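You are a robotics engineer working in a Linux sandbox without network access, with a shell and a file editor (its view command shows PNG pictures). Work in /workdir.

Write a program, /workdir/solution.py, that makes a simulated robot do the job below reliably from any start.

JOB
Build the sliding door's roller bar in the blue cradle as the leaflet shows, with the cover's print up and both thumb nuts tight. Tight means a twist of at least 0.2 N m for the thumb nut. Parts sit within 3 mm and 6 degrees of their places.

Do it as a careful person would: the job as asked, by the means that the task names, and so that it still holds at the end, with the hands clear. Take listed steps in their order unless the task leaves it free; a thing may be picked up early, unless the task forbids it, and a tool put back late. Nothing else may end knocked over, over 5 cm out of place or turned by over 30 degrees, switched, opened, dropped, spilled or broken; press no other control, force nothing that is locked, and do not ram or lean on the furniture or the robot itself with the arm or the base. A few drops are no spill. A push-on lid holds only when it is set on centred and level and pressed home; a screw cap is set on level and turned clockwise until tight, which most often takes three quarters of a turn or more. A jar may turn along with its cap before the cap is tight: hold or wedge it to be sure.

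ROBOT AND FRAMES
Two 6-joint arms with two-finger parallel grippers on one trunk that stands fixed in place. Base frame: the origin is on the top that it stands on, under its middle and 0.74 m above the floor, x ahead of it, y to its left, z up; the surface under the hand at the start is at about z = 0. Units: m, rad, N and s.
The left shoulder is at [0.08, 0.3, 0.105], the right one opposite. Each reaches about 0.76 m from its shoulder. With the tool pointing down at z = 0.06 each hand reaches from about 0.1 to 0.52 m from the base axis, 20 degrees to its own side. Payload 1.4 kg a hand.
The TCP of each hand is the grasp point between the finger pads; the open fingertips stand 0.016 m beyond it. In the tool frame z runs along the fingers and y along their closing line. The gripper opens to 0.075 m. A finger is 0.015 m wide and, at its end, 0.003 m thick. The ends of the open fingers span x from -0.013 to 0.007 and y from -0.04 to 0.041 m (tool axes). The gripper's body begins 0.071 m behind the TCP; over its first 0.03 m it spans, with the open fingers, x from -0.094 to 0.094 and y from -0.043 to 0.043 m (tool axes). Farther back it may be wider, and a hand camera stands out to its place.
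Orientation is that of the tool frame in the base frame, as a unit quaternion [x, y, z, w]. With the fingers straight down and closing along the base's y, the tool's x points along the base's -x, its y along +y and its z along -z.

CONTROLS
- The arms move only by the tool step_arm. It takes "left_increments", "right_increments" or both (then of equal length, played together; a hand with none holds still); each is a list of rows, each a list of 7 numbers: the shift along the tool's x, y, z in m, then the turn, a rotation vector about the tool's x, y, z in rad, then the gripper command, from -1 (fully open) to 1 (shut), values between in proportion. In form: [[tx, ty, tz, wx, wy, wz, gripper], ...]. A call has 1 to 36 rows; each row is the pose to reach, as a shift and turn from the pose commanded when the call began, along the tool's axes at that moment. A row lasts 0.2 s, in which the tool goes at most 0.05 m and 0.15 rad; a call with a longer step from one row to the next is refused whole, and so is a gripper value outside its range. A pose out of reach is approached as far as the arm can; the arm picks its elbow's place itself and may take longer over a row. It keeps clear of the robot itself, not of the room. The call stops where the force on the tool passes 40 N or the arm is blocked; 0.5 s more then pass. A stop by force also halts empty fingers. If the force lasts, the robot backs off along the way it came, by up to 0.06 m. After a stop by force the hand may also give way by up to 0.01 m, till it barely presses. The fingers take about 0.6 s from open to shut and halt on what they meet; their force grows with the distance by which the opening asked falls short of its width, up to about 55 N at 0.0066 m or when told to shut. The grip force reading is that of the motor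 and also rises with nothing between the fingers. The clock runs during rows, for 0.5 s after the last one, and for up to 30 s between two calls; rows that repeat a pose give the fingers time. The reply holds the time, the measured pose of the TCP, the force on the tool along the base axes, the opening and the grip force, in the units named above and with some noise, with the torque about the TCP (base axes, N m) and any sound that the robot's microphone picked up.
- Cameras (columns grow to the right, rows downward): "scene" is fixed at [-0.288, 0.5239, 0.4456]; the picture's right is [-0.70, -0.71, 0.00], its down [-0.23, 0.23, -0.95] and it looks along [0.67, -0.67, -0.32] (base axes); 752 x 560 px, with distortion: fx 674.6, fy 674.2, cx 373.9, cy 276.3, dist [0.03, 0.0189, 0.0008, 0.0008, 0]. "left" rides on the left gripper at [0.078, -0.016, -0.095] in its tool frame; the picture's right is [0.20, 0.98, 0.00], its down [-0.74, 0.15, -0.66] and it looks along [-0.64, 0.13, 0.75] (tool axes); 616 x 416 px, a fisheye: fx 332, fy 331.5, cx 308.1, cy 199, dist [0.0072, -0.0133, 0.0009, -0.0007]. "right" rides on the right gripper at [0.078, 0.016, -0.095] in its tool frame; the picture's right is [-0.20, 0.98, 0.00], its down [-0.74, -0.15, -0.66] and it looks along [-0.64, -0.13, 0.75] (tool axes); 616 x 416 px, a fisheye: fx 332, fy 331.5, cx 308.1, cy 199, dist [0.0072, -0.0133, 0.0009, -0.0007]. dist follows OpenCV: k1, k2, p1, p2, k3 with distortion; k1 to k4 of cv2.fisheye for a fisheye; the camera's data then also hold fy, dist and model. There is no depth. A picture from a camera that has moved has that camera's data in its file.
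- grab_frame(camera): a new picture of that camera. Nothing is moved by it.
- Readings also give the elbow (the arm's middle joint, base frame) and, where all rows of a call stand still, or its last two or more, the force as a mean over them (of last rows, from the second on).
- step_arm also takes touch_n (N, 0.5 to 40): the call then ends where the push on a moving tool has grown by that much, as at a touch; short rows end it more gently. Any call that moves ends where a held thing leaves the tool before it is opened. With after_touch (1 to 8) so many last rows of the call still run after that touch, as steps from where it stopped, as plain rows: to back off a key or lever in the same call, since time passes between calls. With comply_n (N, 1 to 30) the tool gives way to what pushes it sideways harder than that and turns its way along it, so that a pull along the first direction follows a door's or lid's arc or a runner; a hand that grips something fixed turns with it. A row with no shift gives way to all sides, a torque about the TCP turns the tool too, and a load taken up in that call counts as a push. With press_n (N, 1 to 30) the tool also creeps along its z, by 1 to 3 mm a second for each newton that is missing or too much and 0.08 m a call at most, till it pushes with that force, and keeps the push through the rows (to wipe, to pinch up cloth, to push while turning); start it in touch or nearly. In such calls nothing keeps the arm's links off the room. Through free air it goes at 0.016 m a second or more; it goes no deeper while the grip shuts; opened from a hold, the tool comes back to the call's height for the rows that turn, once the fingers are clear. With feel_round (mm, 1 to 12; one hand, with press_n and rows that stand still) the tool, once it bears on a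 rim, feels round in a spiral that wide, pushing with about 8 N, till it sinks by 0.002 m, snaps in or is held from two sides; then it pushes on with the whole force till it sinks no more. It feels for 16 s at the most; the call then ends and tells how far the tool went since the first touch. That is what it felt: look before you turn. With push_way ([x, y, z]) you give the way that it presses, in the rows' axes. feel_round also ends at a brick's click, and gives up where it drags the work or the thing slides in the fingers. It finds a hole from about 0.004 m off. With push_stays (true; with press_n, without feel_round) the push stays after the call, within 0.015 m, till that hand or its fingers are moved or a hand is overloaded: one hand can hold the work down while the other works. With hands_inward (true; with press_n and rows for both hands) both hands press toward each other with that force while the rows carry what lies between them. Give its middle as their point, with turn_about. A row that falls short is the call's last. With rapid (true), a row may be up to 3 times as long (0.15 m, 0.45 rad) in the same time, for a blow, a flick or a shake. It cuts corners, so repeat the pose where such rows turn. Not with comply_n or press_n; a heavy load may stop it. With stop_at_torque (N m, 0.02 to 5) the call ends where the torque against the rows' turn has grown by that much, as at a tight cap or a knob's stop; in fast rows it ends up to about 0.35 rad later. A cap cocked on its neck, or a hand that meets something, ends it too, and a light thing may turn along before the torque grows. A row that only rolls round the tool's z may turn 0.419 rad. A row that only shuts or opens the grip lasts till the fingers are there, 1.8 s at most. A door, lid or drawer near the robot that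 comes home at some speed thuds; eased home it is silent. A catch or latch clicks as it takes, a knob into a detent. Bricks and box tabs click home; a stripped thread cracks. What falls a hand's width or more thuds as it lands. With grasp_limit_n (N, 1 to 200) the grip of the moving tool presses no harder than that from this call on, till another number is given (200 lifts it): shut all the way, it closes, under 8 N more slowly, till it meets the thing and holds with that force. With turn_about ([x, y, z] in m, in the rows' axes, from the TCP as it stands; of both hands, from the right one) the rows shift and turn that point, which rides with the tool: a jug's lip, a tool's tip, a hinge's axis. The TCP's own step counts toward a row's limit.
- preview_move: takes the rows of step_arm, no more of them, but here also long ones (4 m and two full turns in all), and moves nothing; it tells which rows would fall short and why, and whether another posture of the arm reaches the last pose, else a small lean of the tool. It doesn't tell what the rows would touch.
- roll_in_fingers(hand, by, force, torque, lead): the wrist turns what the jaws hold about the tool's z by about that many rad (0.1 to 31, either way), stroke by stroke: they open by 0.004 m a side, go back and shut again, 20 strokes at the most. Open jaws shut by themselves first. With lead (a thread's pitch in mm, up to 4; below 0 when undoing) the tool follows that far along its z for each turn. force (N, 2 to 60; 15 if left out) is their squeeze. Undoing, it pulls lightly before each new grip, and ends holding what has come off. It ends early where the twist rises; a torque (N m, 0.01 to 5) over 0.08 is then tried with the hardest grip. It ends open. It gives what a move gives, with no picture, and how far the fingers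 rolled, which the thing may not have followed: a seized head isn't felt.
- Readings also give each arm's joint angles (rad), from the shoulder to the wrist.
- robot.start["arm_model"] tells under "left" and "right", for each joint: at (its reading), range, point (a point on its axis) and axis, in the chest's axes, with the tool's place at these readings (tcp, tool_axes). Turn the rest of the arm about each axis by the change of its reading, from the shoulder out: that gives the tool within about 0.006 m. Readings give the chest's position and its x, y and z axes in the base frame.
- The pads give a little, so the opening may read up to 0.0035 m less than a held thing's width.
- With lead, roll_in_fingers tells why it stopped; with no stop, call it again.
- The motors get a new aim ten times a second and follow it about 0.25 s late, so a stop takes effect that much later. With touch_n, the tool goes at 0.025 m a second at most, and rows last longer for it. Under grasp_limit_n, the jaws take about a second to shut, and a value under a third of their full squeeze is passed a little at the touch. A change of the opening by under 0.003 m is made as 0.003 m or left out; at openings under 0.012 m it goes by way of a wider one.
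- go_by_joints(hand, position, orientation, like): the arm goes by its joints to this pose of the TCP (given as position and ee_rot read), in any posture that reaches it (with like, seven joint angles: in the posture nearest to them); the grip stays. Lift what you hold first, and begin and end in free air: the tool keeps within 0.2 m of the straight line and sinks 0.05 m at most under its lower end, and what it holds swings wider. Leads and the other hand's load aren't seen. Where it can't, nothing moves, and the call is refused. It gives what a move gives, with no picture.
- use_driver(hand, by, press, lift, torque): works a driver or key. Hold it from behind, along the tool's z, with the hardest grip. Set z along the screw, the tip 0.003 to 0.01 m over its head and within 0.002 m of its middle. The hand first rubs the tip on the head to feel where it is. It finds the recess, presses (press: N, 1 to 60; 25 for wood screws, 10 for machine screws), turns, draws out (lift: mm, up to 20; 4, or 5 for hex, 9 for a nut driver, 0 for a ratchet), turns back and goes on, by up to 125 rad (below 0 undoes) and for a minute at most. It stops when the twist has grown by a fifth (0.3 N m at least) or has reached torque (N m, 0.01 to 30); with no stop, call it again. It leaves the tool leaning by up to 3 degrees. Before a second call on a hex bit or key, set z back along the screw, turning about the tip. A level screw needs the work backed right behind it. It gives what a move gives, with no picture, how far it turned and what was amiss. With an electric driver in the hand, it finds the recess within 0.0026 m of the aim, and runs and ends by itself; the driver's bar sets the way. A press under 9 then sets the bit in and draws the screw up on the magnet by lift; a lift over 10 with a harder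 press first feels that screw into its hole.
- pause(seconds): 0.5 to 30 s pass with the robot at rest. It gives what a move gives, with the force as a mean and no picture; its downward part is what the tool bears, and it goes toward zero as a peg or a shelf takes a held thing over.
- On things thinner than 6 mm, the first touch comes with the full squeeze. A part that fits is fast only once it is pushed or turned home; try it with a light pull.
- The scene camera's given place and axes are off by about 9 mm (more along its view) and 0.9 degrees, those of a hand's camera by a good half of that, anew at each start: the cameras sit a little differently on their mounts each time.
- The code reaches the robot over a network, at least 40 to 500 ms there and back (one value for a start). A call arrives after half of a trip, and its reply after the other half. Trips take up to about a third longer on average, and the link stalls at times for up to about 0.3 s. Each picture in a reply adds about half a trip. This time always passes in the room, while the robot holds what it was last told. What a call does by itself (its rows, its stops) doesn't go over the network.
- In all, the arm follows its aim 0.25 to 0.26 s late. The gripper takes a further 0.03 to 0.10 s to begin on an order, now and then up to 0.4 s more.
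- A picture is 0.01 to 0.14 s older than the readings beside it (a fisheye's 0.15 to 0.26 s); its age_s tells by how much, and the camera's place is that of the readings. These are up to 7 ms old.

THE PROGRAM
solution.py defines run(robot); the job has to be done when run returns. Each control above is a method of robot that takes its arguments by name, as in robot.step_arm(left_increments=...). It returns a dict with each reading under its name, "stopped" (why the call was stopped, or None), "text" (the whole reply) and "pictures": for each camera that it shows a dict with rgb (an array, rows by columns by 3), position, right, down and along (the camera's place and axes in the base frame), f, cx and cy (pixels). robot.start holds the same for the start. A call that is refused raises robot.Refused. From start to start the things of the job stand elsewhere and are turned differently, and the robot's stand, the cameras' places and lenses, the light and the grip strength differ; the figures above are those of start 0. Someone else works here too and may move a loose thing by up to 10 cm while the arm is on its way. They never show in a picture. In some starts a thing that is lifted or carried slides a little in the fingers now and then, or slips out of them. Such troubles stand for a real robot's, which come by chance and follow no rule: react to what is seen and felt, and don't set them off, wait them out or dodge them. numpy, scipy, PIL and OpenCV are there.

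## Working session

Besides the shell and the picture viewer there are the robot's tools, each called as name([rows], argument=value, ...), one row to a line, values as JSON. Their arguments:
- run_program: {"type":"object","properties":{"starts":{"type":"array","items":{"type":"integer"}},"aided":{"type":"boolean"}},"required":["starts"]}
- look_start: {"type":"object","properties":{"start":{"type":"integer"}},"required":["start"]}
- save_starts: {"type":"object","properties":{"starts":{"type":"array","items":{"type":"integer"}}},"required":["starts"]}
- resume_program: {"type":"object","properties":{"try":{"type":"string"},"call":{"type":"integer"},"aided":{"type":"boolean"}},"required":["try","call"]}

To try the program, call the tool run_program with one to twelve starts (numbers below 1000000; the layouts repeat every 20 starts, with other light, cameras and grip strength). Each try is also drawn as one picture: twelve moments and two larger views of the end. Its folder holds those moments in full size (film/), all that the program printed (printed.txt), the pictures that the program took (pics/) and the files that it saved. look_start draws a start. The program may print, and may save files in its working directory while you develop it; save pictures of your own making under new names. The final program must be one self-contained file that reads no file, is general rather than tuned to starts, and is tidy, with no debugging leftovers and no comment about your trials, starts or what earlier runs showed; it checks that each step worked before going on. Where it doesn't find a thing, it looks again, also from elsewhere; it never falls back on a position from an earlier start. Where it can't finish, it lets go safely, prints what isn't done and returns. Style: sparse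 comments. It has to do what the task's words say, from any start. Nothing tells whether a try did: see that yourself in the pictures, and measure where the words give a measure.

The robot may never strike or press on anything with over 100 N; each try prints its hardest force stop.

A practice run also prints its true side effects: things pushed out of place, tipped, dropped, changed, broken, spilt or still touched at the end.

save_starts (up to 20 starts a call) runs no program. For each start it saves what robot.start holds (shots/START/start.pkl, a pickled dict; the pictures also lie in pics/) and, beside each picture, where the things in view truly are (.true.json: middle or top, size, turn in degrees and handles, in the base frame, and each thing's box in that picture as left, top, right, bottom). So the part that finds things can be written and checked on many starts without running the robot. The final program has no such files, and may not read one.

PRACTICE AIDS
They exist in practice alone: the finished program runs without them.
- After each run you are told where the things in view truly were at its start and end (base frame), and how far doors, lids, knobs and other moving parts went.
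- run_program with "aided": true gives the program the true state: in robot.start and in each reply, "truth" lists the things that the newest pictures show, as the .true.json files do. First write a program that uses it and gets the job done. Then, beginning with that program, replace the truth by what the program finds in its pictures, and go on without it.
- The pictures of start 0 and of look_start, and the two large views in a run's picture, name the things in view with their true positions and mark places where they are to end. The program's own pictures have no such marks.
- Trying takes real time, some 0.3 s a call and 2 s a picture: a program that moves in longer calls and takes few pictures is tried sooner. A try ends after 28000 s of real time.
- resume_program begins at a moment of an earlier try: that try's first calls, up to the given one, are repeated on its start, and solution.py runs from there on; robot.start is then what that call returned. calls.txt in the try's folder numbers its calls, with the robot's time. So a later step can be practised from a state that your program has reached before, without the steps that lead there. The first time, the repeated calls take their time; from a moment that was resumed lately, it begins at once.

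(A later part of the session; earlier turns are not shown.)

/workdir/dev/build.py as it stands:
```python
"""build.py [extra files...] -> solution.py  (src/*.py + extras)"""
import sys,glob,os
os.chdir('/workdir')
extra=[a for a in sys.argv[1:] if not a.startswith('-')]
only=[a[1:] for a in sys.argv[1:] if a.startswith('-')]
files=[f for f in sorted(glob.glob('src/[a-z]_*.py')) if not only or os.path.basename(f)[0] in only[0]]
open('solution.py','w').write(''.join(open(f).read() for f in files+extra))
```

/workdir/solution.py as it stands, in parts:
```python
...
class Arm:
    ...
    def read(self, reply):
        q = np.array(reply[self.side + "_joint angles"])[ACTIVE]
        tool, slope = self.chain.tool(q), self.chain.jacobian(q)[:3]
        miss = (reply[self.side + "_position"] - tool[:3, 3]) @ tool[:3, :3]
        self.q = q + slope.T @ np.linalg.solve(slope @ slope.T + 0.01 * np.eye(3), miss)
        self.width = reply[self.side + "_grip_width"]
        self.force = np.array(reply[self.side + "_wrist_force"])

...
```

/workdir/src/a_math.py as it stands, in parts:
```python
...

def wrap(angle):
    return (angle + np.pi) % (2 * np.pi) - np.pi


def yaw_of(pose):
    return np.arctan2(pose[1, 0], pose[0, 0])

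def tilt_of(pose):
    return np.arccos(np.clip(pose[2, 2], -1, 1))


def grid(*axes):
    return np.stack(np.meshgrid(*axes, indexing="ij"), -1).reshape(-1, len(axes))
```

```bash
cd /workdir && python3 - <<'E'
s=open('src/a_math.py').read()
a='''def wrap(angle):
    return (angle + np.pi) % (2 * np.pi) - np.pi


'''
b='''def tilt_of(pose):
    return np.arccos(np.clip(pose[2, 2], -1, 1))


'''
assert a in s and b in s
open('src/a_math.py','w').write(s.replace(a,'').replace(b,''))
E
python3 dev/build.py && python3 dev/lint.py; cp -r src bak/src_037; sed -n 84,850p solution.py
```

```text
long []
unused ['_', 'run'] []
undefined set()
identify {'self'}
footprint {'self'}
words [] 2074
    return np.stack(np.meshgrid(*axes, indexing="ij"), -1).reshape(-1, len(axes))


# ---------------------------------------------------------------- kinematics

ACTIVE = [0, 1, 3, 4, 5, 6]


class Chain:
    """An arm's nominal kinematics. Joint vectors and poses may come in stacks."""

    def __init__(self, model, chest):
        self.limits = np.array(model["range"])[ACTIVE]
        self.points = np.array(model["point"])[ACTIVE] + chest
        self.axes = unit(np.array(model["axis"])[ACTIVE])
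        tool_axes = Rotation.from_matrix(np.array(model["tool_axes"]).T).as_matrix()
        self.home = frame(np.array(model["tcp"]) + chest, tool_axes)
        self.axes, self.points, self.home = self.joints(-np.array(model["at"])[ACTIVE])
        self.foot = self.points[0] * [1, 1, 0]
        self.straight = -np.arctan2(*(self.points[3] - self.points[2])[[0, 2]])
        self.limits[2, 0] = self.straight

    def joints(self, q):
        pose, axes, points = np.eye(4), [], []
        for j, (axis, point) in enumerate(zip(self.axes, self.points)):
            turn = spin(axis, q[..., j])
            pose = pose @ frame(point - turn @ point, turn)
            axes.append(pose[..., :3, :3] @ axis)
            points.append(pose[..., :3, :3] @ point + pose[..., :3, 3])
        return np.stack(axes, -2), np.stack(points, -2), pose @ self.home

    def tool(self, q):
        return self.joints(q)[2]

    def jacobian(self, q):
        """Shift and turn of the tool, in its own axes, for each joint."""
        axes, points, tool = self.joints(q)
        return np.vstack([(np.cross(axes, tool[:3, 3] - points) @ tool[:3, :3]).T, (axes @ tool[:3, :3]).T])

    def weight(self, q):
        """Rough gravity torque on each joint."""
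        axes, points, tool = self.joints(q)
        hand = tool[..., :3, 3] - 0.11 * tool[..., :3, 2]
        masses = [(1, 1.4, points[..., 1:3, :].mean(-2)), (2, 0.9, points[..., 2:4, :].mean(-2)),
                  (3, 0.45, points[..., 4, :]), (5, 0.9, hand)]
        return sum((np.cross(at[..., None, :] - points, -9.8 * mass * Z) * axes).sum(-1) * (np.arange(6) <= last)
                   for last, mass, at in masses)

    def solve(self, tool):
        """Joint angles for a tool pose, elbow up; nan where it is out of reach."""
        p = self.points
        hub = np.array([p[5, 0], p[0, 1], p[4, 2]])
        wrist = (tool @ inv(self.home) @ np.r_[hub, 1])[..., :3] - self.foot
        heading = np.arctan2(wrist[..., 1], wrist[..., 0])
        axes = spin(Z, -heading) @ tool[..., :3, :3]
        along = axes[..., :, 2]
        pitch = np.arctan2(along[..., 0], along[..., 2]) % (2 * np.pi)
        swing = np.arccos(np.clip(along[..., 1] * self.home[1, 2], -1, 1))
        rest = (spin(Y, pitch) @ spin(self.axes[4], swing)).swapaxes(-1, -2) @ axes @ self.home[:3, :3].T
        roll = np.arctan2(rest[..., 0, 2], rest[..., 0, 0]) * self.axes[5, 1]
        upper, fore, short = p[2, 2] - p[1, 2], p[3] - p[2], hub[2] - p[3, 2]
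        lower = np.hypot(fore[0], fore[2])
        out = norm(wrist[..., :2]) - short * np.sin(pitch) - (p[1, 0] - p[0, 0])
        up = wrist[..., 2] - short * np.cos(pitch) - p[1, 2]
        cos = (out ** 2 + up ** 2 - upper ** 2 - lower ** 2) / (2 * upper * lower)
        bend = np.arccos(np.where(abs(cos) < 1, cos, np.nan))
        shoulder = np.arctan2(out, up) - np.arctan2(lower * np.sin(bend), upper + lower * np.cos(bend))
        elbow = bend + self.straight
        return np.stack([heading * self.axes[0, 2], shoulder, elbow, pitch - shoulder - elbow, swing, roll], -1)

    def margin(self, q):
        return np.nan_to_num(np.minimum(q - self.limits[:, 0], self.limits[:, 1] - q).min(-1), nan=-1)


# ---------------------------------------------------------------- shapes (sizes in mm)

TABLE, BRASS, ORANGE, RED, BLACK, GREY, BLUE, OTHER, HIDDEN = range(9)


def box(x, y, z):
    return grid(x, y, z) * MM


def ring(radius, z, at=(0, 0), sides=24):
    angle = np.arange(sides) * 2 * np.pi / sides
    radius *= (1 + 1 / np.cos(np.pi / sides)) / 2
    return np.c_[at[0] + radius * np.cos(angle), at[1] + radius * np.sin(angle), np.full(sides, z)] * MM


def drum(radius, low, high):
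    return np.vstack([ring(radius, low), ring(radius, high)])


def pin(radius, top, at):
    return np.vstack([ring(r, z, at, 12) for r, z in ((radius, 4), (radius, top - 1.2), (radius - 1, top))])


def block(x, y, z, corner):
    return np.vstack([box((corner - x, x - corner), (-y, y), z), box((-x, x), (corner - y, y - corner), z)])


def oblong(x, y, z):
    return box(x, y, [z])[[0, 1, 3, 2]]


class Shape:
    """Convex solids and flat marks, with points strung along the edges and spread over the top.

    It looks the same at so many turns about its z axis; 0 if it is round.
    """

    def __init__(self, colour, solids, marks=(), step=3, turns=1):
        self.colour, self.turns, self.sided = colour, turns, turns > 0
        self.spins = flat(0, 0, 0, np.arange(0, 360, 360 / (turns or 24)) * DEG)
        edges, planes = [], []
        for k, corners in enumerate(solids):
            hull = ConvexHull(corners)
            faces = hull.equations
            planes.append(faces[np.unique(faces.round(5) + 0.0, axis=0, return_index=True)[1]])
            for i, m in grid(range(len(faces)), range(3)):
                one, two = faces[i, :3], faces[hull.neighbors[i, m], :3]
                if hull.neighbors[i, m] > i and one @ two < 0.99999:
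                    edges.append((*corners[np.delete(hull.simplices[i], m)], one, two, one @ two < 0.8, k))
        for mark in marks:
            edges += [(a, b, Z, Z, True, -1) for a, b in zip(mark, np.roll(mark, 1, 0))]
        rows = []
        for a, b, *rest in edges:
            count = max(1, round(norm(b - a) / (step * MM)))
            rows += [(a + (b - a) * (i + 0.5) / count, unit(b - a), *rest) for i in range(count)]
        self.points, self.along, self.one, self.two, self.sharp, self.solid = map(np.array, zip(*rows))
        self.solids, self.planes = solids, np.vstack(planes)
        self.cuts = np.cumsum([0] + [len(p) for p in planes[:-1]])
        low, high = np.vstack(solids).min(0), np.vstack(solids).max(0)
        self.middle, self.size = (low + high) / 2, high - low
        self.radius = norm(self.size) / 2
        top = grid(*[np.arange(a + MM / 2, b, 1.5 * MM) for a, b in zip(low[:2], high[:2])], [-0.1])
        top[:, 2] = 10 - 10.1 * self.entry(10 * Z, top)
        self.top = top[np.isfinite(top[:, 2])]
        face = self.top[np.random.default_rng(0).permutation(len(self.top))[:160]]
        for mark in marks:
            outline = (mark[:, :2] / MM).astype(np.float32)
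            face = face[[cv2.pointPolygonTest(outline, tuple(p[:2] / MM), True) < -0.5 for p in face]]
        self.face = face

    def entry(self, eye, points, grow=0.0):
        """Share of the way from the eye to each point at which a solid is entered; inf for a miss."""
        gap = grow - self.planes[:, :3] @ eye - self.planes[:, 3]
        rate = (points - eye) @ self.planes[:, :3].T + 1e-15
        way = gap / rate
        into = np.maximum.reduceat(np.where(rate < 0, way, 0), self.cuts, 1)
        out = np.minimum.reduceat(np.where(rate < 0, np.inf, way), self.cuts, 1)
        return np.where(into < out, into, np.inf).min(1)

    def edges(self, eye):
        """Edge points that the eye sees, and which of them lie on the outline."""
        sight = unit(eye - self.points)
        one, two = (sight * self.one).sum(1), (sight * self.two).sum(1)
        rim = (one > 0) != (two > 0)
        index = np.nonzero(rim | (self.sharp & (one > 0.15) & (two > 0.15)))[0]
        entry = self.entry(eye, self.points[index], -0.15 * MM)
        return index[entry >= 1], (rim[index] & np.isinf(entry))[entry >= 1]


AXLES = [(x, -10) for x in (-105, -45, 45, 105)]
STUDS = [(-75, 12), (75, 12)]
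TONGUES = [(-142, 0), (142, 0)]
SADDLE = 24
PAD = np.array([0.5, 0, 10]) * MM
FINGER_CUTS = [(16, -5.1, 6.3, 2.9), (2.7, -16.9, 7.2, 4.7), (-9.3, -25, 6.8, 6.8), (-23.3, -35, 7.4, 11.5),
               (-39.3, -46.7, 7.3, 18.4), (-55.3, -67.5, 6.3, 25.5)]


def cradle_solids():
    solids = [box((-170, 170), (-40, 40), (0, 8))]
    for s in (-1, 1):
        across, lengthwise = (s * 68, s * 82), (-12, 12)
        solids += [box(across, (-31, 31), (8, SADDLE)), box((s * 140.4, s * 163), lengthwise, (8, SADDLE))]
        solids.append(np.vstack([box((s * 155.6, s * 163), lengthwise, [SADDLE]),
                                 box((s * 158, s * 163), lengthwise, [28])]))
        solids += [np.vstack([box(across, (u * 23.6, u * 31), [SADDLE]), box(across, (u * 26, u * 31), [28])])
                   for u in (-1, 1)]
    return solids


def finger(side):
    cuts = [box((a, b), (0.2 * side, thick * side), [z]) for z, a, b, thick in FINGER_CUTS]
    return Shape(BLACK, [np.vstack(pair) for pair in zip(cuts, cuts[1:])], step=2)


SHEET = box((-155, 155), (-23, 23), (0, 4))
SHAPES = {
    "cradle": Shape(BLUE, cradle_solids(), [oblong((-50, 50), (-38.6, -25.1), 8.2)], 6),
    "plate": Shape(GREY, [SHEET, box((-8, 8), (-2, 2), (4, 15))]
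                   + [box((x - 2, x + 2), (-8, 8), (4, 15)) for x, _ in TONGUES]
                   + [pin(4, 25, at) for at in AXLES] + [pin(3, 36, at) for at in STUDS], step=5),
    "cover": Shape(GREY, [SHEET], [ring(4.4, 4, at, 12) for at in AXLES] + [ring(3.4, 4, at, 12) for at in STUDS], 5),
    "bush": Shape(BRASS, [drum(10.35, 0.2, 1.7), drum(7.05, 1.7, 15)], [ring(4.3, 15, sides=16)], turns=0),
    "wheel": Shape(ORANGE, [drum(18, 0.1, 2), drum(14, 2, 10), drum(18, 10, 11.9)], [ring(7.4, 11.9)], turns=0),
    "spacer": Shape(BLACK, [drum(6.85, 0.4, 15.6)], [ring(3.4, 15.6, sides=16)], turns=0),
    "nut": Shape(BRASS, [drum(6, 0, 4), drum(13, 4, 14)], [ring(3.3, 14, sides=16)], turns=0),
    "buffer": Shape(GREY, [block(11, 19, (0, 15), 2.5)], [oblong((-2.4, 2.4), (-8.4, 8.4), 15)], turns=2),
    "guide": Shape(RED, [block(16, 13, (0, 15), 2), box((-11, 11), (-31, -13), (5.5, 9.5))],
                   [oblong((-8.4, 8.4), (-2.4, 2.4), 15)]),
}
LONG = ("cradle", "plate", "cover")
SMALL = [kind for kind in SHAPES if kind not in LONG]
FINGERS = {side: finger(side) for side in (-1, 1)}
PALM = Shape(BLACK, [box((-72, 8), (-64, 64), (-110, -54))], step=8)


# ---------------------------------------------------------------- pictures

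class Blob:
    """A patch of one colour, made of one or more loops of pixels."""

    def __init__(self, colour, loops, bare=1.0):
        self.colour, self.loops, self.bare = colour, loops, bare
        moments = cv2.moments(cv2.convexHull(np.vstack(loops).astype(np.float32)))
        self.area = moments["m00"] + 1e-9
        self.middle = np.array([moments["m10"], moments["m01"]]) / self.area

    def overlap(self, other):
        """Likeness in shape and size, from 0 to 1."""
        masks = np.zeros((2, 80, 80), np.uint8)
        for mask, blob in zip(masks, (self, other)):
            for loop in blob.loops:
                cv2.fillPoly(mask, [((loop - blob.middle) * 36 / self.area ** 0.5 + 40).astype(np.int32)], 1)
        return masks.all(0).sum() / masks.any(0).sum()


class View:
    """A hand camera's picture with the arm's state. Poses given to it are in the camera's frame."""

    def __init__(self, picture, arm):
        self.rgb, self.arm, self.pose = picture["rgb"], arm, arm.hand() @ arm.mount()
        self.q, self.slack, self.width = arm.q, arm.q - arm.aim, arm.width
        self.focal = np.array([picture["f"], picture["fy"]])
        self.centre = np.array([picture["cx"], picture["cy"]])
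        self.bend = np.r_[np.array(picture["dist"])[::-1], 1]
        self.corner = np.array(self.rgb.shape[1::-1]) - 1
        self.mix, self.colours, self.blobs = np.eye(3), None, []

    def project(self, points):
        out = np.hypot(points[..., 0], points[..., 1]) + 1e-12
        angle = np.arctan2(out, points[..., 2])
        scale = angle * np.polyval(self.bend, np.minimum(angle, 1.4) ** 2) / out
        return points[..., :2] * scale[..., None] * self.focal + self.centre

    def slope(self, pose, points):
        """Pixels of the points, and how they follow a nudge of their pose."""
        seen = apply(pose, points)
        pixels = self.project(seen)
        shift = np.stack([(self.project(seen + 1e-6 * axis) - pixels) / 1e-6 for axis in pose[:3, :3].T], -1)
        return pixels, np.concatenate([shift, np.cross(points[:, None], shift)], -1)

    def ground(self, pixels, z):
        """Where pixels' rays meet a level plane in the base frame; far off if they don't."""
        off = (pixels - self.centre) / self.focal
        angle = out = norm(off) + 1e-12
        for _ in range(4):
            angle = out / np.polyval(self.bend, angle ** 2)
        rays = np.concatenate([off * (np.sin(angle) / out)[..., None], np.cos(angle)[..., None]], -1)
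        rays = rays @ self.pose[:3, :3].T
        return self.pose[:3, 3] + rays * ((z - self.pose[2, 3]) / np.minimum(rays[..., 2], -0.01))[..., None]

    def sees(self, pose):
        return inv(self.pose) @ pose

    def range(self, pose):
        return norm(pose[:3, 3] - self.pose[:3, 3])

    def colour_at(self, points):
        pixels = self.project(points)
        column, row = np.moveaxis(np.clip(pixels + 0.5, 0, self.corner).astype(int), -1, 0)
        return self.colours[row, column]

    def silhouette(self, shape, pose):
        mask = np.zeros(self.rgb.shape[:2], np.uint8)
        for k, corners in enumerate(shape.solids):
            seen = apply(pose, np.vstack([corners, shape.points[shape.solid == k]]))
            seen = seen[seen[:, 2] > 0.005]
            if len(seen) > 2:
                loop = seen[cv2.convexHull((seen[:, :2] / seen[:, 2:]).astype(np.float32), returnPoints=False)[:, 0]]
                loop = np.linspace(loop, np.roll(loop, -1, 0), 5, axis=1).reshape(-1, 3)
                cv2.fillPoly(mask, [(self.project(loop) * 8).astype(np.int32)], 1, shift=3)
        return mask

    def without(self, parts):
        """The same view with these (shape, pose) pairs blanked out."""
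        known = np.zeros_like(self.colours)
        for part in parts:
            known |= self.silhouette(*part)
        view = copy.copy(self)
        view.colours = np.where(cv2.dilate(known, np.ones((7, 7))), HIDDEN, self.colours)
        return view

    def outline(self, shape, pose):
        pixels = [self.project(apply(pose, corners)).astype(np.float32) for corners in shape.solids]
        return Blob(shape.colour, [cv2.convexHull(corners)[:, 0] for corners in pixels])

    def gripper(self):
        eye = inv(self.arm.mount())
        return [(shape, eye @ frame(Y * side * self.width / 2)) for side, shape in FINGERS.items()] + [(PALM, eye)]

    def tones(self):
        log = np.log(cv2.GaussianBlur(self.rgb.astype(np.float32), (0, 0), 0.8) + 8)
        return np.dstack([log[..., 1], log[..., 0] - log[..., 1], log[..., 2] - log[..., 1]])
< truncated lines 314-481 >
...g(np.tile(ERROR_SPREAD, 2) ** 2)
        for k, arm in enumerate(arms):
            arm.at = np.arange(36) + 36 * k

    def all(self, *kinds):
        return [thing for thing in self.things if thing.kind in kinds]

    def add(self, thing, spread):
        thing.at = len(self.cov) + np.arange(6)
        self.things.append(thing)
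        self.cov = np.pad(self.cov, (0, 6))
        self.loosen(thing, spread)
        return thing

    def forget(self, thing):
        self.cov = np.delete(np.delete(self.cov, thing.at, 0), thing.at, 1)
        self.things.remove(thing)
        for k, other in enumerate(self.things):
            other.at = 72 + 6 * k + np.arange(6)

    def reset(self, thing, pose, spread):
        thing.pose, self.cov[thing.at], self.cov[:, thing.at] = pose, 0, 0
        self.loosen(thing, spread)

    def loosen(self, thing, spread):
        """The spread is along and about the thing's axes, or the tool's if it is held."""
        axes = np.kron(np.eye(2), thing.pose[:3, :3].T if thing.holder else np.eye(3)) * spread
        self.cov[np.ix_(thing.at, thing.at)] += axes @ axes.T

    def shift(self, change):
        for arm in self.arms:
            arm.errors = arm.errors + change[arm.at]
        for thing in self.things:
            thing.pose = thing.pose @ nudge(change[thing.at])

    def update(self, measure, rounds):
        """Iterated update; measure(round) yields (slope, information, gradient) for each piece of evidence."""
        total = np.zeros(len(self.cov))
        for setting in rounds:
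            information, gradient = np.zeros_like(self.cov), np.zeros_like(total)
            for slope, weight, pull in measure(setting):
                used = np.nonzero(slope.any(0))[0]
                information[np.ix_(used, used)] += slope[:, used].T @ weight @ slope[:, used]
                gradient += slope.T @ pull
            system = np.eye(len(total)) + self.cov @ information
            step = -np.linalg.solve(system, self.cov @ gradient + total)
            self.shift(step)
            total += step
        self.cov = np.linalg.solve(system, self.cov)
        self.cov = (self.cov + self.cov.T) / 2

    def travelled(self, arm, q):
        """The joints' play is less and less the same as the arm moves on."""
        keep, at = 0.98 * np.exp(-norm(q - arm.noted) / 0.5), arm.at[PLAY]
        arm.errors[PLAY] *= keep
        arm.noted = q
        self.cov[at] *= keep
        self.cov[:, at] *= keep
        self.cov[at, at] += (1 - keep ** 2) * ERROR_SPREAD[PLAY] ** 2

    def hand_over(self, thing, arm, taken):
        """Moves a thing's pose from the base frame into the tool frame, or back."""
        self.travelled(arm, arm.q)
        within = inv(arm.hand()) @ thing.pose if taken else thing.pose
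        link = np.eye(len(self.cov))
        link[np.ix_(thing.at, arm.at)] = adjoint(inv(within)) @ arm.slope(arm.q, arm.q - arm.aim) * (-1 if taken else 1)
        self.cov = link @ self.cov @ link.T
        thing.pose, thing.holder, arm.held = (within, arm, thing) if taken else (arm.hand() @ within, None, None)

    def squeeze(self, thing, grip):
        """The fingers centre what they hold and square it to themselves."""
        centre, across = apply(grip, PAD), grip[:3, 1]
        if not thing.shape.turns:
            across = unit(thing.pose[1, :3] * [1, 1, 0])
        self.loosen(thing, [0.3 * MM, 5 * MM, 0.2 * MM, 0.05, 0.01, 0.1])

        def measure(_):
            axes, slope = thing.pose[:3, :3], np.zeros((3, len(self.cov)))
            slope[0, thing.at] = np.r_[axes[1], -axes[1] @ skew(centre)]
            slope[1:, thing.at[3:]] = -axes[::2] @ skew(across)
            weight = np.diag(np.array([0.15 * MM, 0.01, 0.01]) ** -2)
            yield slope, weight, weight @ np.r_[apply(thing.pose, centre)[1], axes[::2] @ across]

        self.update(measure, range(2))

    def tie(self, thing, base, seat, spread):
        """Takes in that a thing sits at this place on its base."""
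        slope = np.zeros((6, len(self.cov)))
        slope[:, thing.at], slope[:, base.at] = np.eye(6), -adjoint(inv(seat))
        weight = np.diag(np.r_[np.ones(5), thing.shape.sided] / np.square(spread))
        self.update(lambda _: [(slope, weight, weight @ offset(inv(base.pose @ seat) @ thing.pose))], range(3))

    def sights(self, view, things):
        """Each thing's pose in the camera's frame, and how that follows the state."""
        arm, mount = view.arm, view.arm.mount()
        view.pose = arm.hand_at(view.q, view.slack) @ mount
        moving = adjoint(inv(mount)) @ arm.slope(view.q, view.slack)
        for thing in things:
            pose = inv(mount if thing.holder else view.pose) @ thing.pose
            slope, back = np.zeros((6, len(self.cov))), -adjoint(inv(pose))
            if not thing.holder:
                slope[:, arm.at] = back @ moving
            slope[:, arm.at[MOUNT]] = back
            if thing.at is not None:
                slope[:, thing.at] = np.eye(6)
            yield pose, slope

    def spots(self, view, things):
        """The things' middles in the picture, and how those follow the state."""
        pixels, slopes = np.zeros((len(things), 2)), np.zeros((len(things), 2, len(self.cov)))
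        for k, (pose, slope) in enumerate(self.sights(view, things)):
            pixel, local = view.slope(pose, things[k].shape.middle[None])
            pixels[k], slopes[k] = pixel[0], local[0] @ slope
        return pixels, slopes

    def pair(self, view, blobs):
        """The largest set of (thing, blob) pairs that agree with one camera pose."""
        things = [t for t in self.all(*SMALL) if not t.holder]
        pixels, slopes = self.spots(view, things)
        areas = [view.outline(t.shape, view.sees(t.pose)).area for t in things]
        options = np.array([(i, j) for i, t in enumerate(things) for j, b in enumerate(blobs)
                            if b.colour == t.shape.colour and 0.68 < b.area / areas[i] < 1.4
                            and norm(b.middle - pixels[i]) < 120]).reshape(-1, 2)
        if not len(options):
            return []
        slopes = slopes[options[:, 0]].reshape(2 * len(options), -1)
        noise = np.repeat([1.0 + 0.06 * blobs[j].area ** 0.5 for j in options[:, 1]], 2)
        start = np.array([blobs[j].middle - pixels[i] for i, j in options]), slopes @ self.cov @ slopes.T
        rows = np.arange(len(noise)).reshape(-1, 2)
        best = 0, []
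        for first in range(len(options)):
            miss, spread = start[0], start[1] + np.diag(noise ** 2)
            free, chosen, score = np.ones(len(options), bool), [], 0
            while free.any():
                own = inv(spread[rows[:, :, None], rows[:, None]] + 1e-6 * np.eye(2))
                cost = np.where(free, np.einsum("ni,nij,nj->n", miss, own, miss), np.inf)
                k = cost.argmin() if chosen else first
                if cost[k] > 13:
                    break
                gain = spread[:, rows[k]] @ own[k]
                miss, spread = miss - (gain @ miss[k]).reshape(-1, 2), spread - gain @ spread[rows[k]]
                free &= (options != options[k]).all(1)
                chosen.append(k)
                score += 16 - cost[k]
            best = max(best, (score, chosen))
        return [(things[i], blobs[j]) for i, j in options[best[1]]]

    def centre_on(self, view, pairs):
        def measure(_):
            for (_, blob), pixel, slope in zip(pairs, *self.spots(view, [thing for thing, _ in pairs])):
                weight = (1.0 + 0.06 * blob.area ** 0.5) ** -2
                yield slope, weight * np.eye(2), weight * (pixel - blob.middle)

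        self.update(measure, range(2))
        list(self.sights(view, []))

    def blockers(self, view):
        things = [t for t in self.things if t.holder in (None, view.arm)]
        return view.gripper() + [(t.shape, pose) for t, (pose, _) in zip(things, self.sights(view, things))]

    @staticmethod
    def in_sight(view, shape, pose, points, blockers):
        """Which of a shape's points are in the picture and not behind something else."""
        seen = apply(pose, points)
        pixels = view.project(seen)
        clear = (pixels > 4).all(1) & (pixels < view.corner - 4).all(1)
        for other, place in blockers:
            middle = apply(place, other.middle)
            near = clear & (norm(np.cross(unit(seen), middle)) < other.radius + 2 * MM)
            if near.any() and not (other is shape and np.allclose(place, pose, atol=1e-4)):
                back = inv(place)
                targets = apply(back, seen[near])
                within = other.entry(back[:3, 3], targets, 0.7 * MM)
                clear[near] = (within > 1 - 1.5 * MM / norm(seen[near]))
        return clear

    def visible_edges(self, view, shape, pose, blockers):
        index, outline = shape.edges(inv(pose)[:3, 3])
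        clear = self.in_sight(view, shape, pose, shape.points[index], blockers)
        clear &= norm(np.cross(unit(apply(pose, shape.points[index])), shape.along[index] @ pose[:3, :3].T)) > 0.3
        return index[clear], outline[clear]

    @staticmethod
    def match(view, image, shape, pose, index, reach):
        """For edge points: the miss in pixels, its slope, the contrast, and the sign of an outward miss."""
        pixels, slope = view.slope(pose, shape.points[index])
        normals = unit((slope[..., :3] @ shape.along[index][..., None])[..., 0])[:, ::-1] * [1, -1]
        miss, contrast = view.find_edges(image, pixels, normals, reach)
        slope = (normals[..., None] * slope).sum(1)
        return -miss, slope, contrast, normals, np.sign((slope[:, :3] * (shape.one + shape.two)[index]).sum(1))

    def trace(self, view, things, reaches):
        """Fits the things' edges to the picture. Gives for each the share of its outline that was found."""
        image, edges, found = view.rgb.astype(np.float32), {}, {}

        def measure(reach):
            if reach in (reaches[0], reaches[-2]):
                blockers = self.blockers(view)
                for thing, (pose, _) in zip(things, self.sights(view, things)):
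                    edges[thing] = self.visible_edges(view, thing.shape, pose, blockers)
            for thing, (pose, chain) in zip(things, self.sights(view, things)):
                index, outline = edges[thing]
                if reach > 2 or thing.kind == "finger":
                    index, outline = index[outline], outline[outline]
                if outline.sum() < 8:
                    continue
                miss, slope, contrast, normals, outward = self.match(view, image, thing.shape, pose, index, reach)
                hits = (abs(miss) < 1) & (contrast > 2)
                found[thing], slot = hits[outline].mean(), hits[thing.shape.solid[index] < 0]
                if thing.kind in ("buffer", "guide") and len(slot) > 8:
                    found[thing] = 0.6 * found[thing] + 0.4 * slot.mean()
                if thing.kind in ("plate", "cover") and norm(pose[:3, 3]) < 0.22:
                    across = hits[abs(thing.shape.along[index, 0]) < 0.7]
                    found[thing] = found[thing] ** 0.5 * min((across.sum() + 4) / (len(across) + 5) + 0.25, 1)
                weight = np.clip((contrast - 1.5) / 5, 0, 1) / (1 + (miss / (0.3 * reach)) ** 2) ** 2 / 0.5 ** 2
                if reach <= 2 and found[thing] < 0.4:
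                    continue
                # All edges of a thing share a small shift and a swelling.
                slope = np.c_[slope, normals, outward * outline]
                full = slope.T @ (np.c_[slope, miss] * weight[:, None])
                full[6:, 6:9] += np.diag(np.array([0.2, 0.2, 0.3]) ** -2)
                full = full[:6] - full[:6, 6:9] @ np.linalg.solve(full[6:, 6:9], full[6:])
                yield chain, full[:, :6], full[:, 9]

        self.update(measure, reaches)
        list(self.sights(view, []))
        return found

    @staticmethod
    def likeliest(view, thing, poses):
        """Of these poses of a held thing, the few at which its colour shows best."""
        points = np.vstack([thing.shape.points[::3], thing.shape.face])
        colours = view.colour_at(apply(inv(view.arm.mount()) @ poses, points))
        return poses[np.argsort((colours == TABLE).sum(1) - (colours == thing.shape.colour).sum(1))[:12]]

    def refind(self, view, thing, poses, spread):
        """Fits a thing afresh from each of these poses and keeps the best. Gives the share of its outline."""
        trial, before = copy.copy(self), thing.pose

        def best_of(starts, reaches):
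            fits = []
            for thing.pose in starts:
                trial.cov = np.zeros_like(self.cov)
                trial.loosen(thing, spread)
                fits.append((trial.trace(view, [thing], reaches).get(thing, 0), thing.pose))
            return max(fits, key=lambda fit: fit[0] - norm(offset(inv(before) @ fit[1]).reshape(2, 3)) @ (4, 0.4))

        share, thing.pose = best_of(poses, [14, 9, 5, 3, 2, 1.5])
        if thing.kind in LONG:
            share, thing.pose = best_of([thing.pose @ flat(x, 0, 0) for x in np.arange(-12, 13, 1.5) * MM], [2, 2, 1.5])
        if share < SEEN:
            thing.pose = before
            return share
        self.loosen(thing, spread)
        return self.trace(view, [thing], [3, 2, 1.5]).get(thing, 0)

    def refind_long(self, view, thing):
        ways = grid([0], np.arange(-12, 13, 4) * MM, (0, -4 * MM, 4 * MM), (0, -0.1, 0.1), [0], [0])
        return self.refind(view, thing, [thing.pose @ nudge(way) for way in ways], [3 * MM] * 3 + [0.08, 0.02, 0.02])

    def fit_mount(self, views):
        """Finds the camera's place on the hand from the fingers, which stay dark in all pictures."""
        view = copy.copy(views[0])
        lightest = np.max([v.rgb.mean(2) for v in views], 0)
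        dark = np.percentile(lightest[view.hidden()], 15)
        view.rgb = np.dstack([3 * np.clip(lightest, dark + 20, dark + 80)] * 3)
        fingers = [Thing("finger", frame(Y * side * view.width / 2), FINGERS[side], view.arm) for side in FINGERS]
        return self.trace(view, fingers, [30, 30, 24, 18, 12, 8, 5, 3, 2, 1.5])


CELL = 5 * MM
CELLS = grid(np.arange(-0.3, 1.0, CELL), np.arange(-0.9, 0.9, CELL), [0.0]).reshape(260, 360, 3)
LOOSE = np.array([0.05, 0.05, 0.1 * MM, 0.002, 0.002, 0.3])
TRACE = [8, 5, 3, 2, 1.5]


def cell_of(points):
    index = np.clip((points[..., :2] - CELLS[0, 0, :2]) / CELL + 0.5, 0, np.array(CELLS.shape[:2]) - 1).astype(int)
    return index[..., 0], index[..., 1]


def spread_out(cells, by):
    size = 2 * round(by / CELL) + 1
    return cv2.dilate(cells.astype(np.float32), cv2.getStructuringElement(cv2.MORPH_ELLIPSE, (size, size)))


def distance_from(cells):
    return cv2.distanceTransform(np.uint8(cells == 0), cv2.DIST_L2, 3) * CELL


@functools.cache
def probes(shape):
    """Points just within a shape's outline, and points beyond it."""
```

```bash
cd /workdir && cat src/g_scene.py
```

```text
CELL = 5 * MM
CELLS = grid(np.arange(-0.3, 1.0, CELL), np.arange(-0.9, 0.9, CELL), [0.0]).reshape(260, 360, 3)
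LOOSE = np.array([0.05, 0.05, 0.1 * MM, 0.002, 0.002, 0.3])
TRACE = [8, 5, 3, 2, 1.5]


def cell_of(points):
    index = np.clip((points[..., :2] - CELLS[0, 0, :2]) / CELL + 0.5, 0, np.array(CELLS.shape[:2]) - 1).astype(int)
    return index[..., 0], index[..., 1]


def spread_out(cells, by):
    size = 2 * round(by / CELL) + 1
    return cv2.dilate(cells.astype(np.float32), cv2.getStructuringElement(cv2.MORPH_ELLIPSE, (size, size)))


def distance_from(cells):
    return cv2.distanceTransform(np.uint8(cells == 0), cv2.DIST_L2, 3) * CELL


@functools.cache
def probes(shape):
    """Points just within a shape's outline, and points beyond it."""
    if shape.radius < 0.1:
        rim = shape.points[shape.sharp & (shape.solid >= 0)]
        rim = rim[::1 + len(rim) // 80]
        outward, gaps = unit(rim - shape.middle), ([-0.8], [2, 5])
    else:
        rim = np.vstack([grid(np.linspace(-1, 1, 18), (-1, 1), [1]), grid((-1, 1), np.linspace(-0.8, 0.8, 6), [1])])
        outward, gaps = np.where(np.arange(len(rim))[:, None] < 36, Y, X) * rim, ([-2, -5, -12], [3, 6, 14])
        rim = rim * np.r_[shape.size[:2] / 2, shape.solids[0][:, 2].max() - 2 * MM]
    return [np.vstack([rim + outward * gap * MM for gap in side]) for side in gaps]


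def colour_score(shape, poses, views):
    """How well the thing's colour fills its outline at each pose, and ends there."""
    score = 100 * np.minimum(apply(poses, np.vstack(shape.solids[:3]))[..., 2].min(1) + 2 * MM, 0)
    for view in views:
        within, beyond = (view.colour_at(apply(view.sees(poses), points)) for points in probes(shape))
        score += ((within == shape.colour).mean(1) - (within == TABLE).mean(1)
                  - (beyond == shape.colour).mean(1)) / len(views)
    return score


def fit_colour(shape, pose, views, spread):
    """The best pose by colour near this one, and its score."""
    random, mean, cov = np.random.default_rng(0), np.zeros(6), np.diag(np.square(spread))
    for _ in range(12):
        steps = random.multivariate_normal(mean, cov, 150)
        score = colour_score(shape, pose @ frame(steps[:, :3], Rotation.from_rotvec(steps[:, 3:]).as_matrix()), views)
        best = steps[np.argsort(-score)[:20]]
        cov = 0.6 * (best - mean).T @ (best - mean) / 20 + 0.3 * cov
        mean = best.mean(0)
    return pose @ nudge(mean), score.max()


class Scene(Estimate):
    """Finds things in pictures, and keeps a map of what the ground looked like."""

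    def __init__(self, arms):
        super().__init__(arms)
        self.views, self.lens, self.lost = [], {}, {}
        self.votes = np.zeros(CELLS.shape[:2] + (HIDDEN,), np.float32)
        self.trodden = np.any([norm(CELLS - at) < 0.16 for at in (0, *[arm.chain.foot for arm in arms])], 0)

    def identify(self, view, blob):
        best = 0.0, None, None
        for kind in KINDS_OF[blob.colour]:
            shape = SHAPES[kind]
            for yaw in np.arange(0, 360 / shape.turns, 12) * DEG if shape.turns else [0]:
                pose = flat(*view.ground(blob.middle, shape.middle[2]) - spin(Z, yaw) @ shape.middle, yaw)
                fit = blob.overlap(view.outline(shape, view.sees(pose)))
                if fit > best[0]:
                    best = fit, kind, pose
        return best

    def register(self, view):
        self.travelled(view.arm, view.q)
        pairs = self.pair(view, view.blobs)
        self.centre_on(view, pairs)
        for thing, _ in pairs:
            thing.sightings += 1
        return pairs

    def discover(self, view, pairs):
        """Adds the things that are new, or that this picture shows to be other than was thought."""
        known = {blob: thing for thing, blob in pairs}
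        for blob in view.blobs:
            fit, kind, pose = self.identify(view, blob) if blob.bare > 0.4 else (0, None, None)
            if fit < 0.78 - 1.5 / blob.area ** 0.5 or view.range(pose) > 0.65:
                continue
            taken_for = known.get(blob)
            if taken_for and fit < 0.07 + blob.overlap(view.outline(taken_for.shape, view.sees(taken_for.pose))):
                continue
            alike = [t for t in self.all(*KINDS_OF[blob.colour]) if t.holder in (None, view.arm)]
            rivals = [t for t, pixel in zip(alike, self.spots(view, alike)[0])
                      if norm(pixel - blob.middle) < 0.9 * blob.area ** 0.5]
            covered = [(t.shape, view.sees(t.pose)) for t in self.all(*LONG) if not t.holder]
            if self.in_sight(view, SHAPES[kind], view.sees(pose), SHAPES[kind].face, covered).mean() < 0.7:
                continue
            if not any(t.fitted or t.holder or t.nearest < 0.7 * view.range(pose) for t in rivals):
                for rival in rivals:
                    self.forget(rival)
                thing = self.add(Thing(kind, pose), LOOSE * [1, 1, 1, 1, 1, SHAPES[kind].sided])
                thing.nearest = view.range(pose)
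                self.centre_on(view, [(thing, blob)])

    def doubt(self, view, thing):
        """How many pixels a thing may lie off its expected place in the picture."""
        (pose, chain), = self.sights(view, [thing])
        local = view.slope(pose, thing.shape.face[:8])[1].reshape(-1, 6) @ chain
        return np.sqrt(((local @ self.cov) * local).sum(1).mean())

    def refine(self, view):
        near = [t for t in self.things if t.holder is view.arm or not t.holder
                and view.range(t.pose) < 0.33 + 2 * t.shape.radius and self.doubt(view, t) < 12
                and (view.colour_at(apply(view.sees(t.pose), t.shape.face)) != HIDDEN).any()]
        found = self.trace(view, near, TRACE)
        for thing in [t for t, share in found.items() if share > 0.75 and not t.holder]:
            thing.nearest = min(thing.nearest, view.range(thing.pose))
        return found

    def lose(self, thing):
        """Forgets a thing that isn't where it was, and marks the ground around as worth another look."""
        self.votes[norm(CELLS - thing.pose[:3, 3] * [1, 1, 0]) < 0.11 + thing.shape.radius] *= 0.1
        if thing.kind in LONG:
            self.views, self.lost[thing.kind] = [], thing.pose
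        self.forget(thing)

    def drop_vanished(self, view):
        blockers = self.blockers(view)
        for thing in [t for t in self.things if not (t.holder or t.fitted) and view.range(t.pose) < 0.5]:
            pose = view.sees(thing.pose)
            colours = view.colour_at(apply(pose, thing.shape.face))
            colours = colours[self.in_sight(view, thing.shape, pose, thing.shape.face, blockers) & (colours != HIDDEN)]
            small = min(thing.shape.size[:2]) * view.focal[0] / view.range(thing.pose) < 3 * self.doubt(view, thing)
            if len(colours) > 0.4 * len(thing.shape.face) and (colours == TABLE).mean() > 0.6 and not small:
                self.lose(thing)

    def absorb(self, view):
        self.discover(view, self.register(view))
        found = self.refine(view)
        self.drop_vanished(view)
        self.vote(view)
        return found

    def settle_in(self, views):
        """Takes in the first pictures, beginning with those that overlap most."""
        for arm in self.arms:
            own = [view for view in views if view.arm is arm]
            self.fit_mount(own)
            tones = np.vstack([view.ground_tones() for view in own])
            arm.table = np.median(tones, 0)
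            for spread in (2, 1, 1):
                arm.table = np.median(tones[(abs(tones - arm.table) < np.array([0.4, 0.05, 0.07]) * spread).all(1)], 0)
            for view in own:
                view.classify()
            self.lens[arm] = own[0]
        waiting = list(views)
        while waiting:
            view = max(waiting, key=lambda v: (len(self.pair(v, v.blobs)), sum(b.bare > 0.5 for b in v.blobs)))
            waiting.remove(view)
            self.discover(view, self.register(view))
        for view in views:
            self.absorb(view)

    def vote(self, view):
        """Notes each cell's colour on the map, leaving out the things that are known."""
        seen = apply(inv(view.pose), CELLS)
        shown = np.where(norm(seen) < 0.7, view.without(self.blockers(view)).colour_at(seen), HIDDEN)
        where = np.nonzero(shown != HIDDEN)
        self.votes[where] *= 0.85
        self.votes[(*where, shown[where])] += 1
        self.views = self.views[-23:] + [copy.copy(view)]

    def footprint(self, things, margin):
        cells = np.zeros(CELLS.shape[:2])
        for thing in things:
            cells[cell_of(apply(thing.pose, thing.shape.top))] = 1
        return spread_out(cells, margin) > 0

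    def terrain(self):
        """Heights of what isn't known: wide patches of no table are taken as tall, narrow ones as low clutter."""
        table, total = self.votes[..., TABLE], self.votes.sum(2)
        self.trodden |= self.footprint([t for t in self.all(*LONG) if not t.holder], 0.025)
        depth = distance_from(self.trodden | (table > 0.4 * total))
        return 4 * np.maximum(depth - 0.02, 0), np.float32(0.016) * (total > 2 * table + 0.5)

    def leeway(self):
        """How far each cell lies from what may be a wall: from the table's edge as seen, and from wide gaps in it."""
        table = np.uint8(self.trodden | (self.votes[..., TABLE] > 0.6 * self.votes.sum(2)))
        patches, table = (cv2.morphologyEx(table, cv2.MORPH_OPEN, np.ones((size, size))) for size in (3, 9))
        outline = max(cv2.findContours(table, cv2.RETR_EXTERNAL, cv2.CHAIN_APPROX_SIMPLE)[0], key=cv2.contourArea)
        within, depth = cv2.fillConvexPoly(np.zeros_like(table), cv2.convexHull(outline), 1), distance_from(patches)
        gaps = cv2.connectedComponents(np.uint8(depth > 0.035))[1]
        wide = np.isin(gaps, gaps[depth > 0.08])
        return np.dstack([distance_from(1 - within) - distance_from(within), distance_from(wide) - 0.04])

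    def strips(self, shape):
        """Places on the map where a strip of this size and colour may lie, the likeliest first."""
        share = self.votes[..., shape.colour] / (self.votes.sum(2) + 0.2)
        cells = grid(*[np.arange(-40, 41) * CELL] * 2, [0.0]).reshape(81, 81, 3)
        yaws, scores, (length, width) = np.arange(0, 180, 5) * DEG, [], shape.size[:2]
        for yaw in yaws:
            x, y, _ = np.moveaxis(cells @ spin(Z, yaw), 2, 0)
            zones = [(abs(x) < length / 2) & (abs(y - off) < width / 3) for off in (0, width + 0.005, -width - 0.005)]
            inside, one, two = (cv2.filter2D(share, -1, zone / zone.sum()) for zone in zones)
            scores.append(inside - np.maximum(one, two))
        score, turn = np.max(scores, 0), np.argmax(scores, 0)
        peaks = np.argwhere((score == spread_out(score, 0.06)) & (score > 0.3))
        return [flat(*CELLS[i, j], yaws[turn[i, j]]) for i, j in sorted(peaks, key=lambda p: -score[tuple(p)])[:5]]

    def detail(self, shape, pose, views):
        """How well the pins or holes show where this pose has them."""
        hits = []
        for view in views:
            seen = view.sees(pose)
            index = self.visible_edges(view, shape, seen, view.gripper())[0]
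            index = index[(shape.solid[index] < 0) | (shape.points[index, 2] > 10 * MM)]
            if len(index):
                miss, _, contrast = self.match(view, view.rgb.astype(np.float32), shape, seen, index, 1.5)[:3]
                hits += list(np.clip(contrast / 8, 0, 1) * (abs(miss) < 1.2))
        return np.sum(hits) / (len(hits) + 30)

    def outlines(self, shape, anywhere):
        """Fits a strip wherever one may lie: at new places on the map, on top of the work, and where one was lost."""
        alike = [t for t in self.all(*LONG) if t.shape.colour == shape.colour]
        places = [pose for pose in self.strips(shape) if all(norm((t.pose - pose)[:2, 3]) > 0.04 for t in alike)]
        places += [t.pose @ flat(0, y, 0.015, yaw) for t in alike if t.fitted
                   for y, yaw in [(0, 0), *grid((-0.02, 0.02), (-0.15, 0.15))]]
        starts = [(shifted(pose, Z * anywhere[2]), anywhere) for pose in places]
        starts += [(pose @ flat(0, y, 0), [0.04, 0.02, 0, 0, 0, 0.1]) for kind, pose in self.lost.items()
                   if not self.all(kind) and pose[2, 3] < 0.025 for y in (0, -0.04, 0.04, -0.08, 0.08)]
        for pose, spread in starts:
            shown = [(v.colour_at(apply(v.sees(pose), shape.face)) == shape.colour).mean() / v.range(pose)
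                     for v in self.views]
            views = [self.views[k] for k in np.argsort(shown)[::-1][:6] if shown[k] > 0.3 * max(shown)]
            if len(views) > 1:
                pose, score = fit_colour(shape, pose, views, spread)
                if score > 0.3:
                    yield [pose, pose @ flat(0, 0, 0, np.pi)], views

    def adopt(self, kind, pose, spread, views):
        """Adds a long thing if its edges show in the pictures."""
        thing, shares = self.add(Thing(kind, pose), spread), [0]
        for view in views[:4]:
            self.register(view)
            shares.append(self.refine(view).get(thing, 0))
        if max(shares) < 0.5:
            self.forget(thing)
        else:
            thing.fitted = kind == "cradle"
            self.votes[self.footprint([thing], 0.03), thing.shape.colour] = 0

    def find_long(self):
        if not self.all("cradle"):
            label = grid(np.arange(-45, 46, 5), (-35, -32, -29), [8]) * MM
            for poses, views in self.outlines(SHAPES["cradle"], [0.012, 0.006, 0, 0, 0, 0.03]):
                blue = [np.mean([v.colour_at(apply(v.sees(pose), label)) == BLUE for v in views])
                        - 0.2 * np.sign(pose[:3, 1] @ pose[:3, 3]) for pose in poses]
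                self.adopt("cradle", poses[np.argmin(blue)], [0.005, 0.005, 0.1 * MM, 0.001, 0.0005, 0.02], views)
                break
        if len(self.all("plate", "cover")) < 2:
            for poses, views in self.outlines(SHAPES["cover"], [0.02, 0.008, 0.01, 0.25, 0.04, 0.04]):
                holes = [self.detail(SHAPES["cover"], pose, views) for pose in poses]
                pose = poses[np.argmax(holes)]
                kind = "plate" if self.detail(SHAPES["plate"], pose, views) > 0.64 * max(holes) else "cover"
                if max(holes) > 1.6 * min(holes) + 0.04 and not self.all(kind):
                    self.adopt(kind, pose, [0.005, 0.004, 0.004, 0.08, 0.02, 0.02], views)
                if len(self.all("plate", "cover")) == 2:
                    break
```

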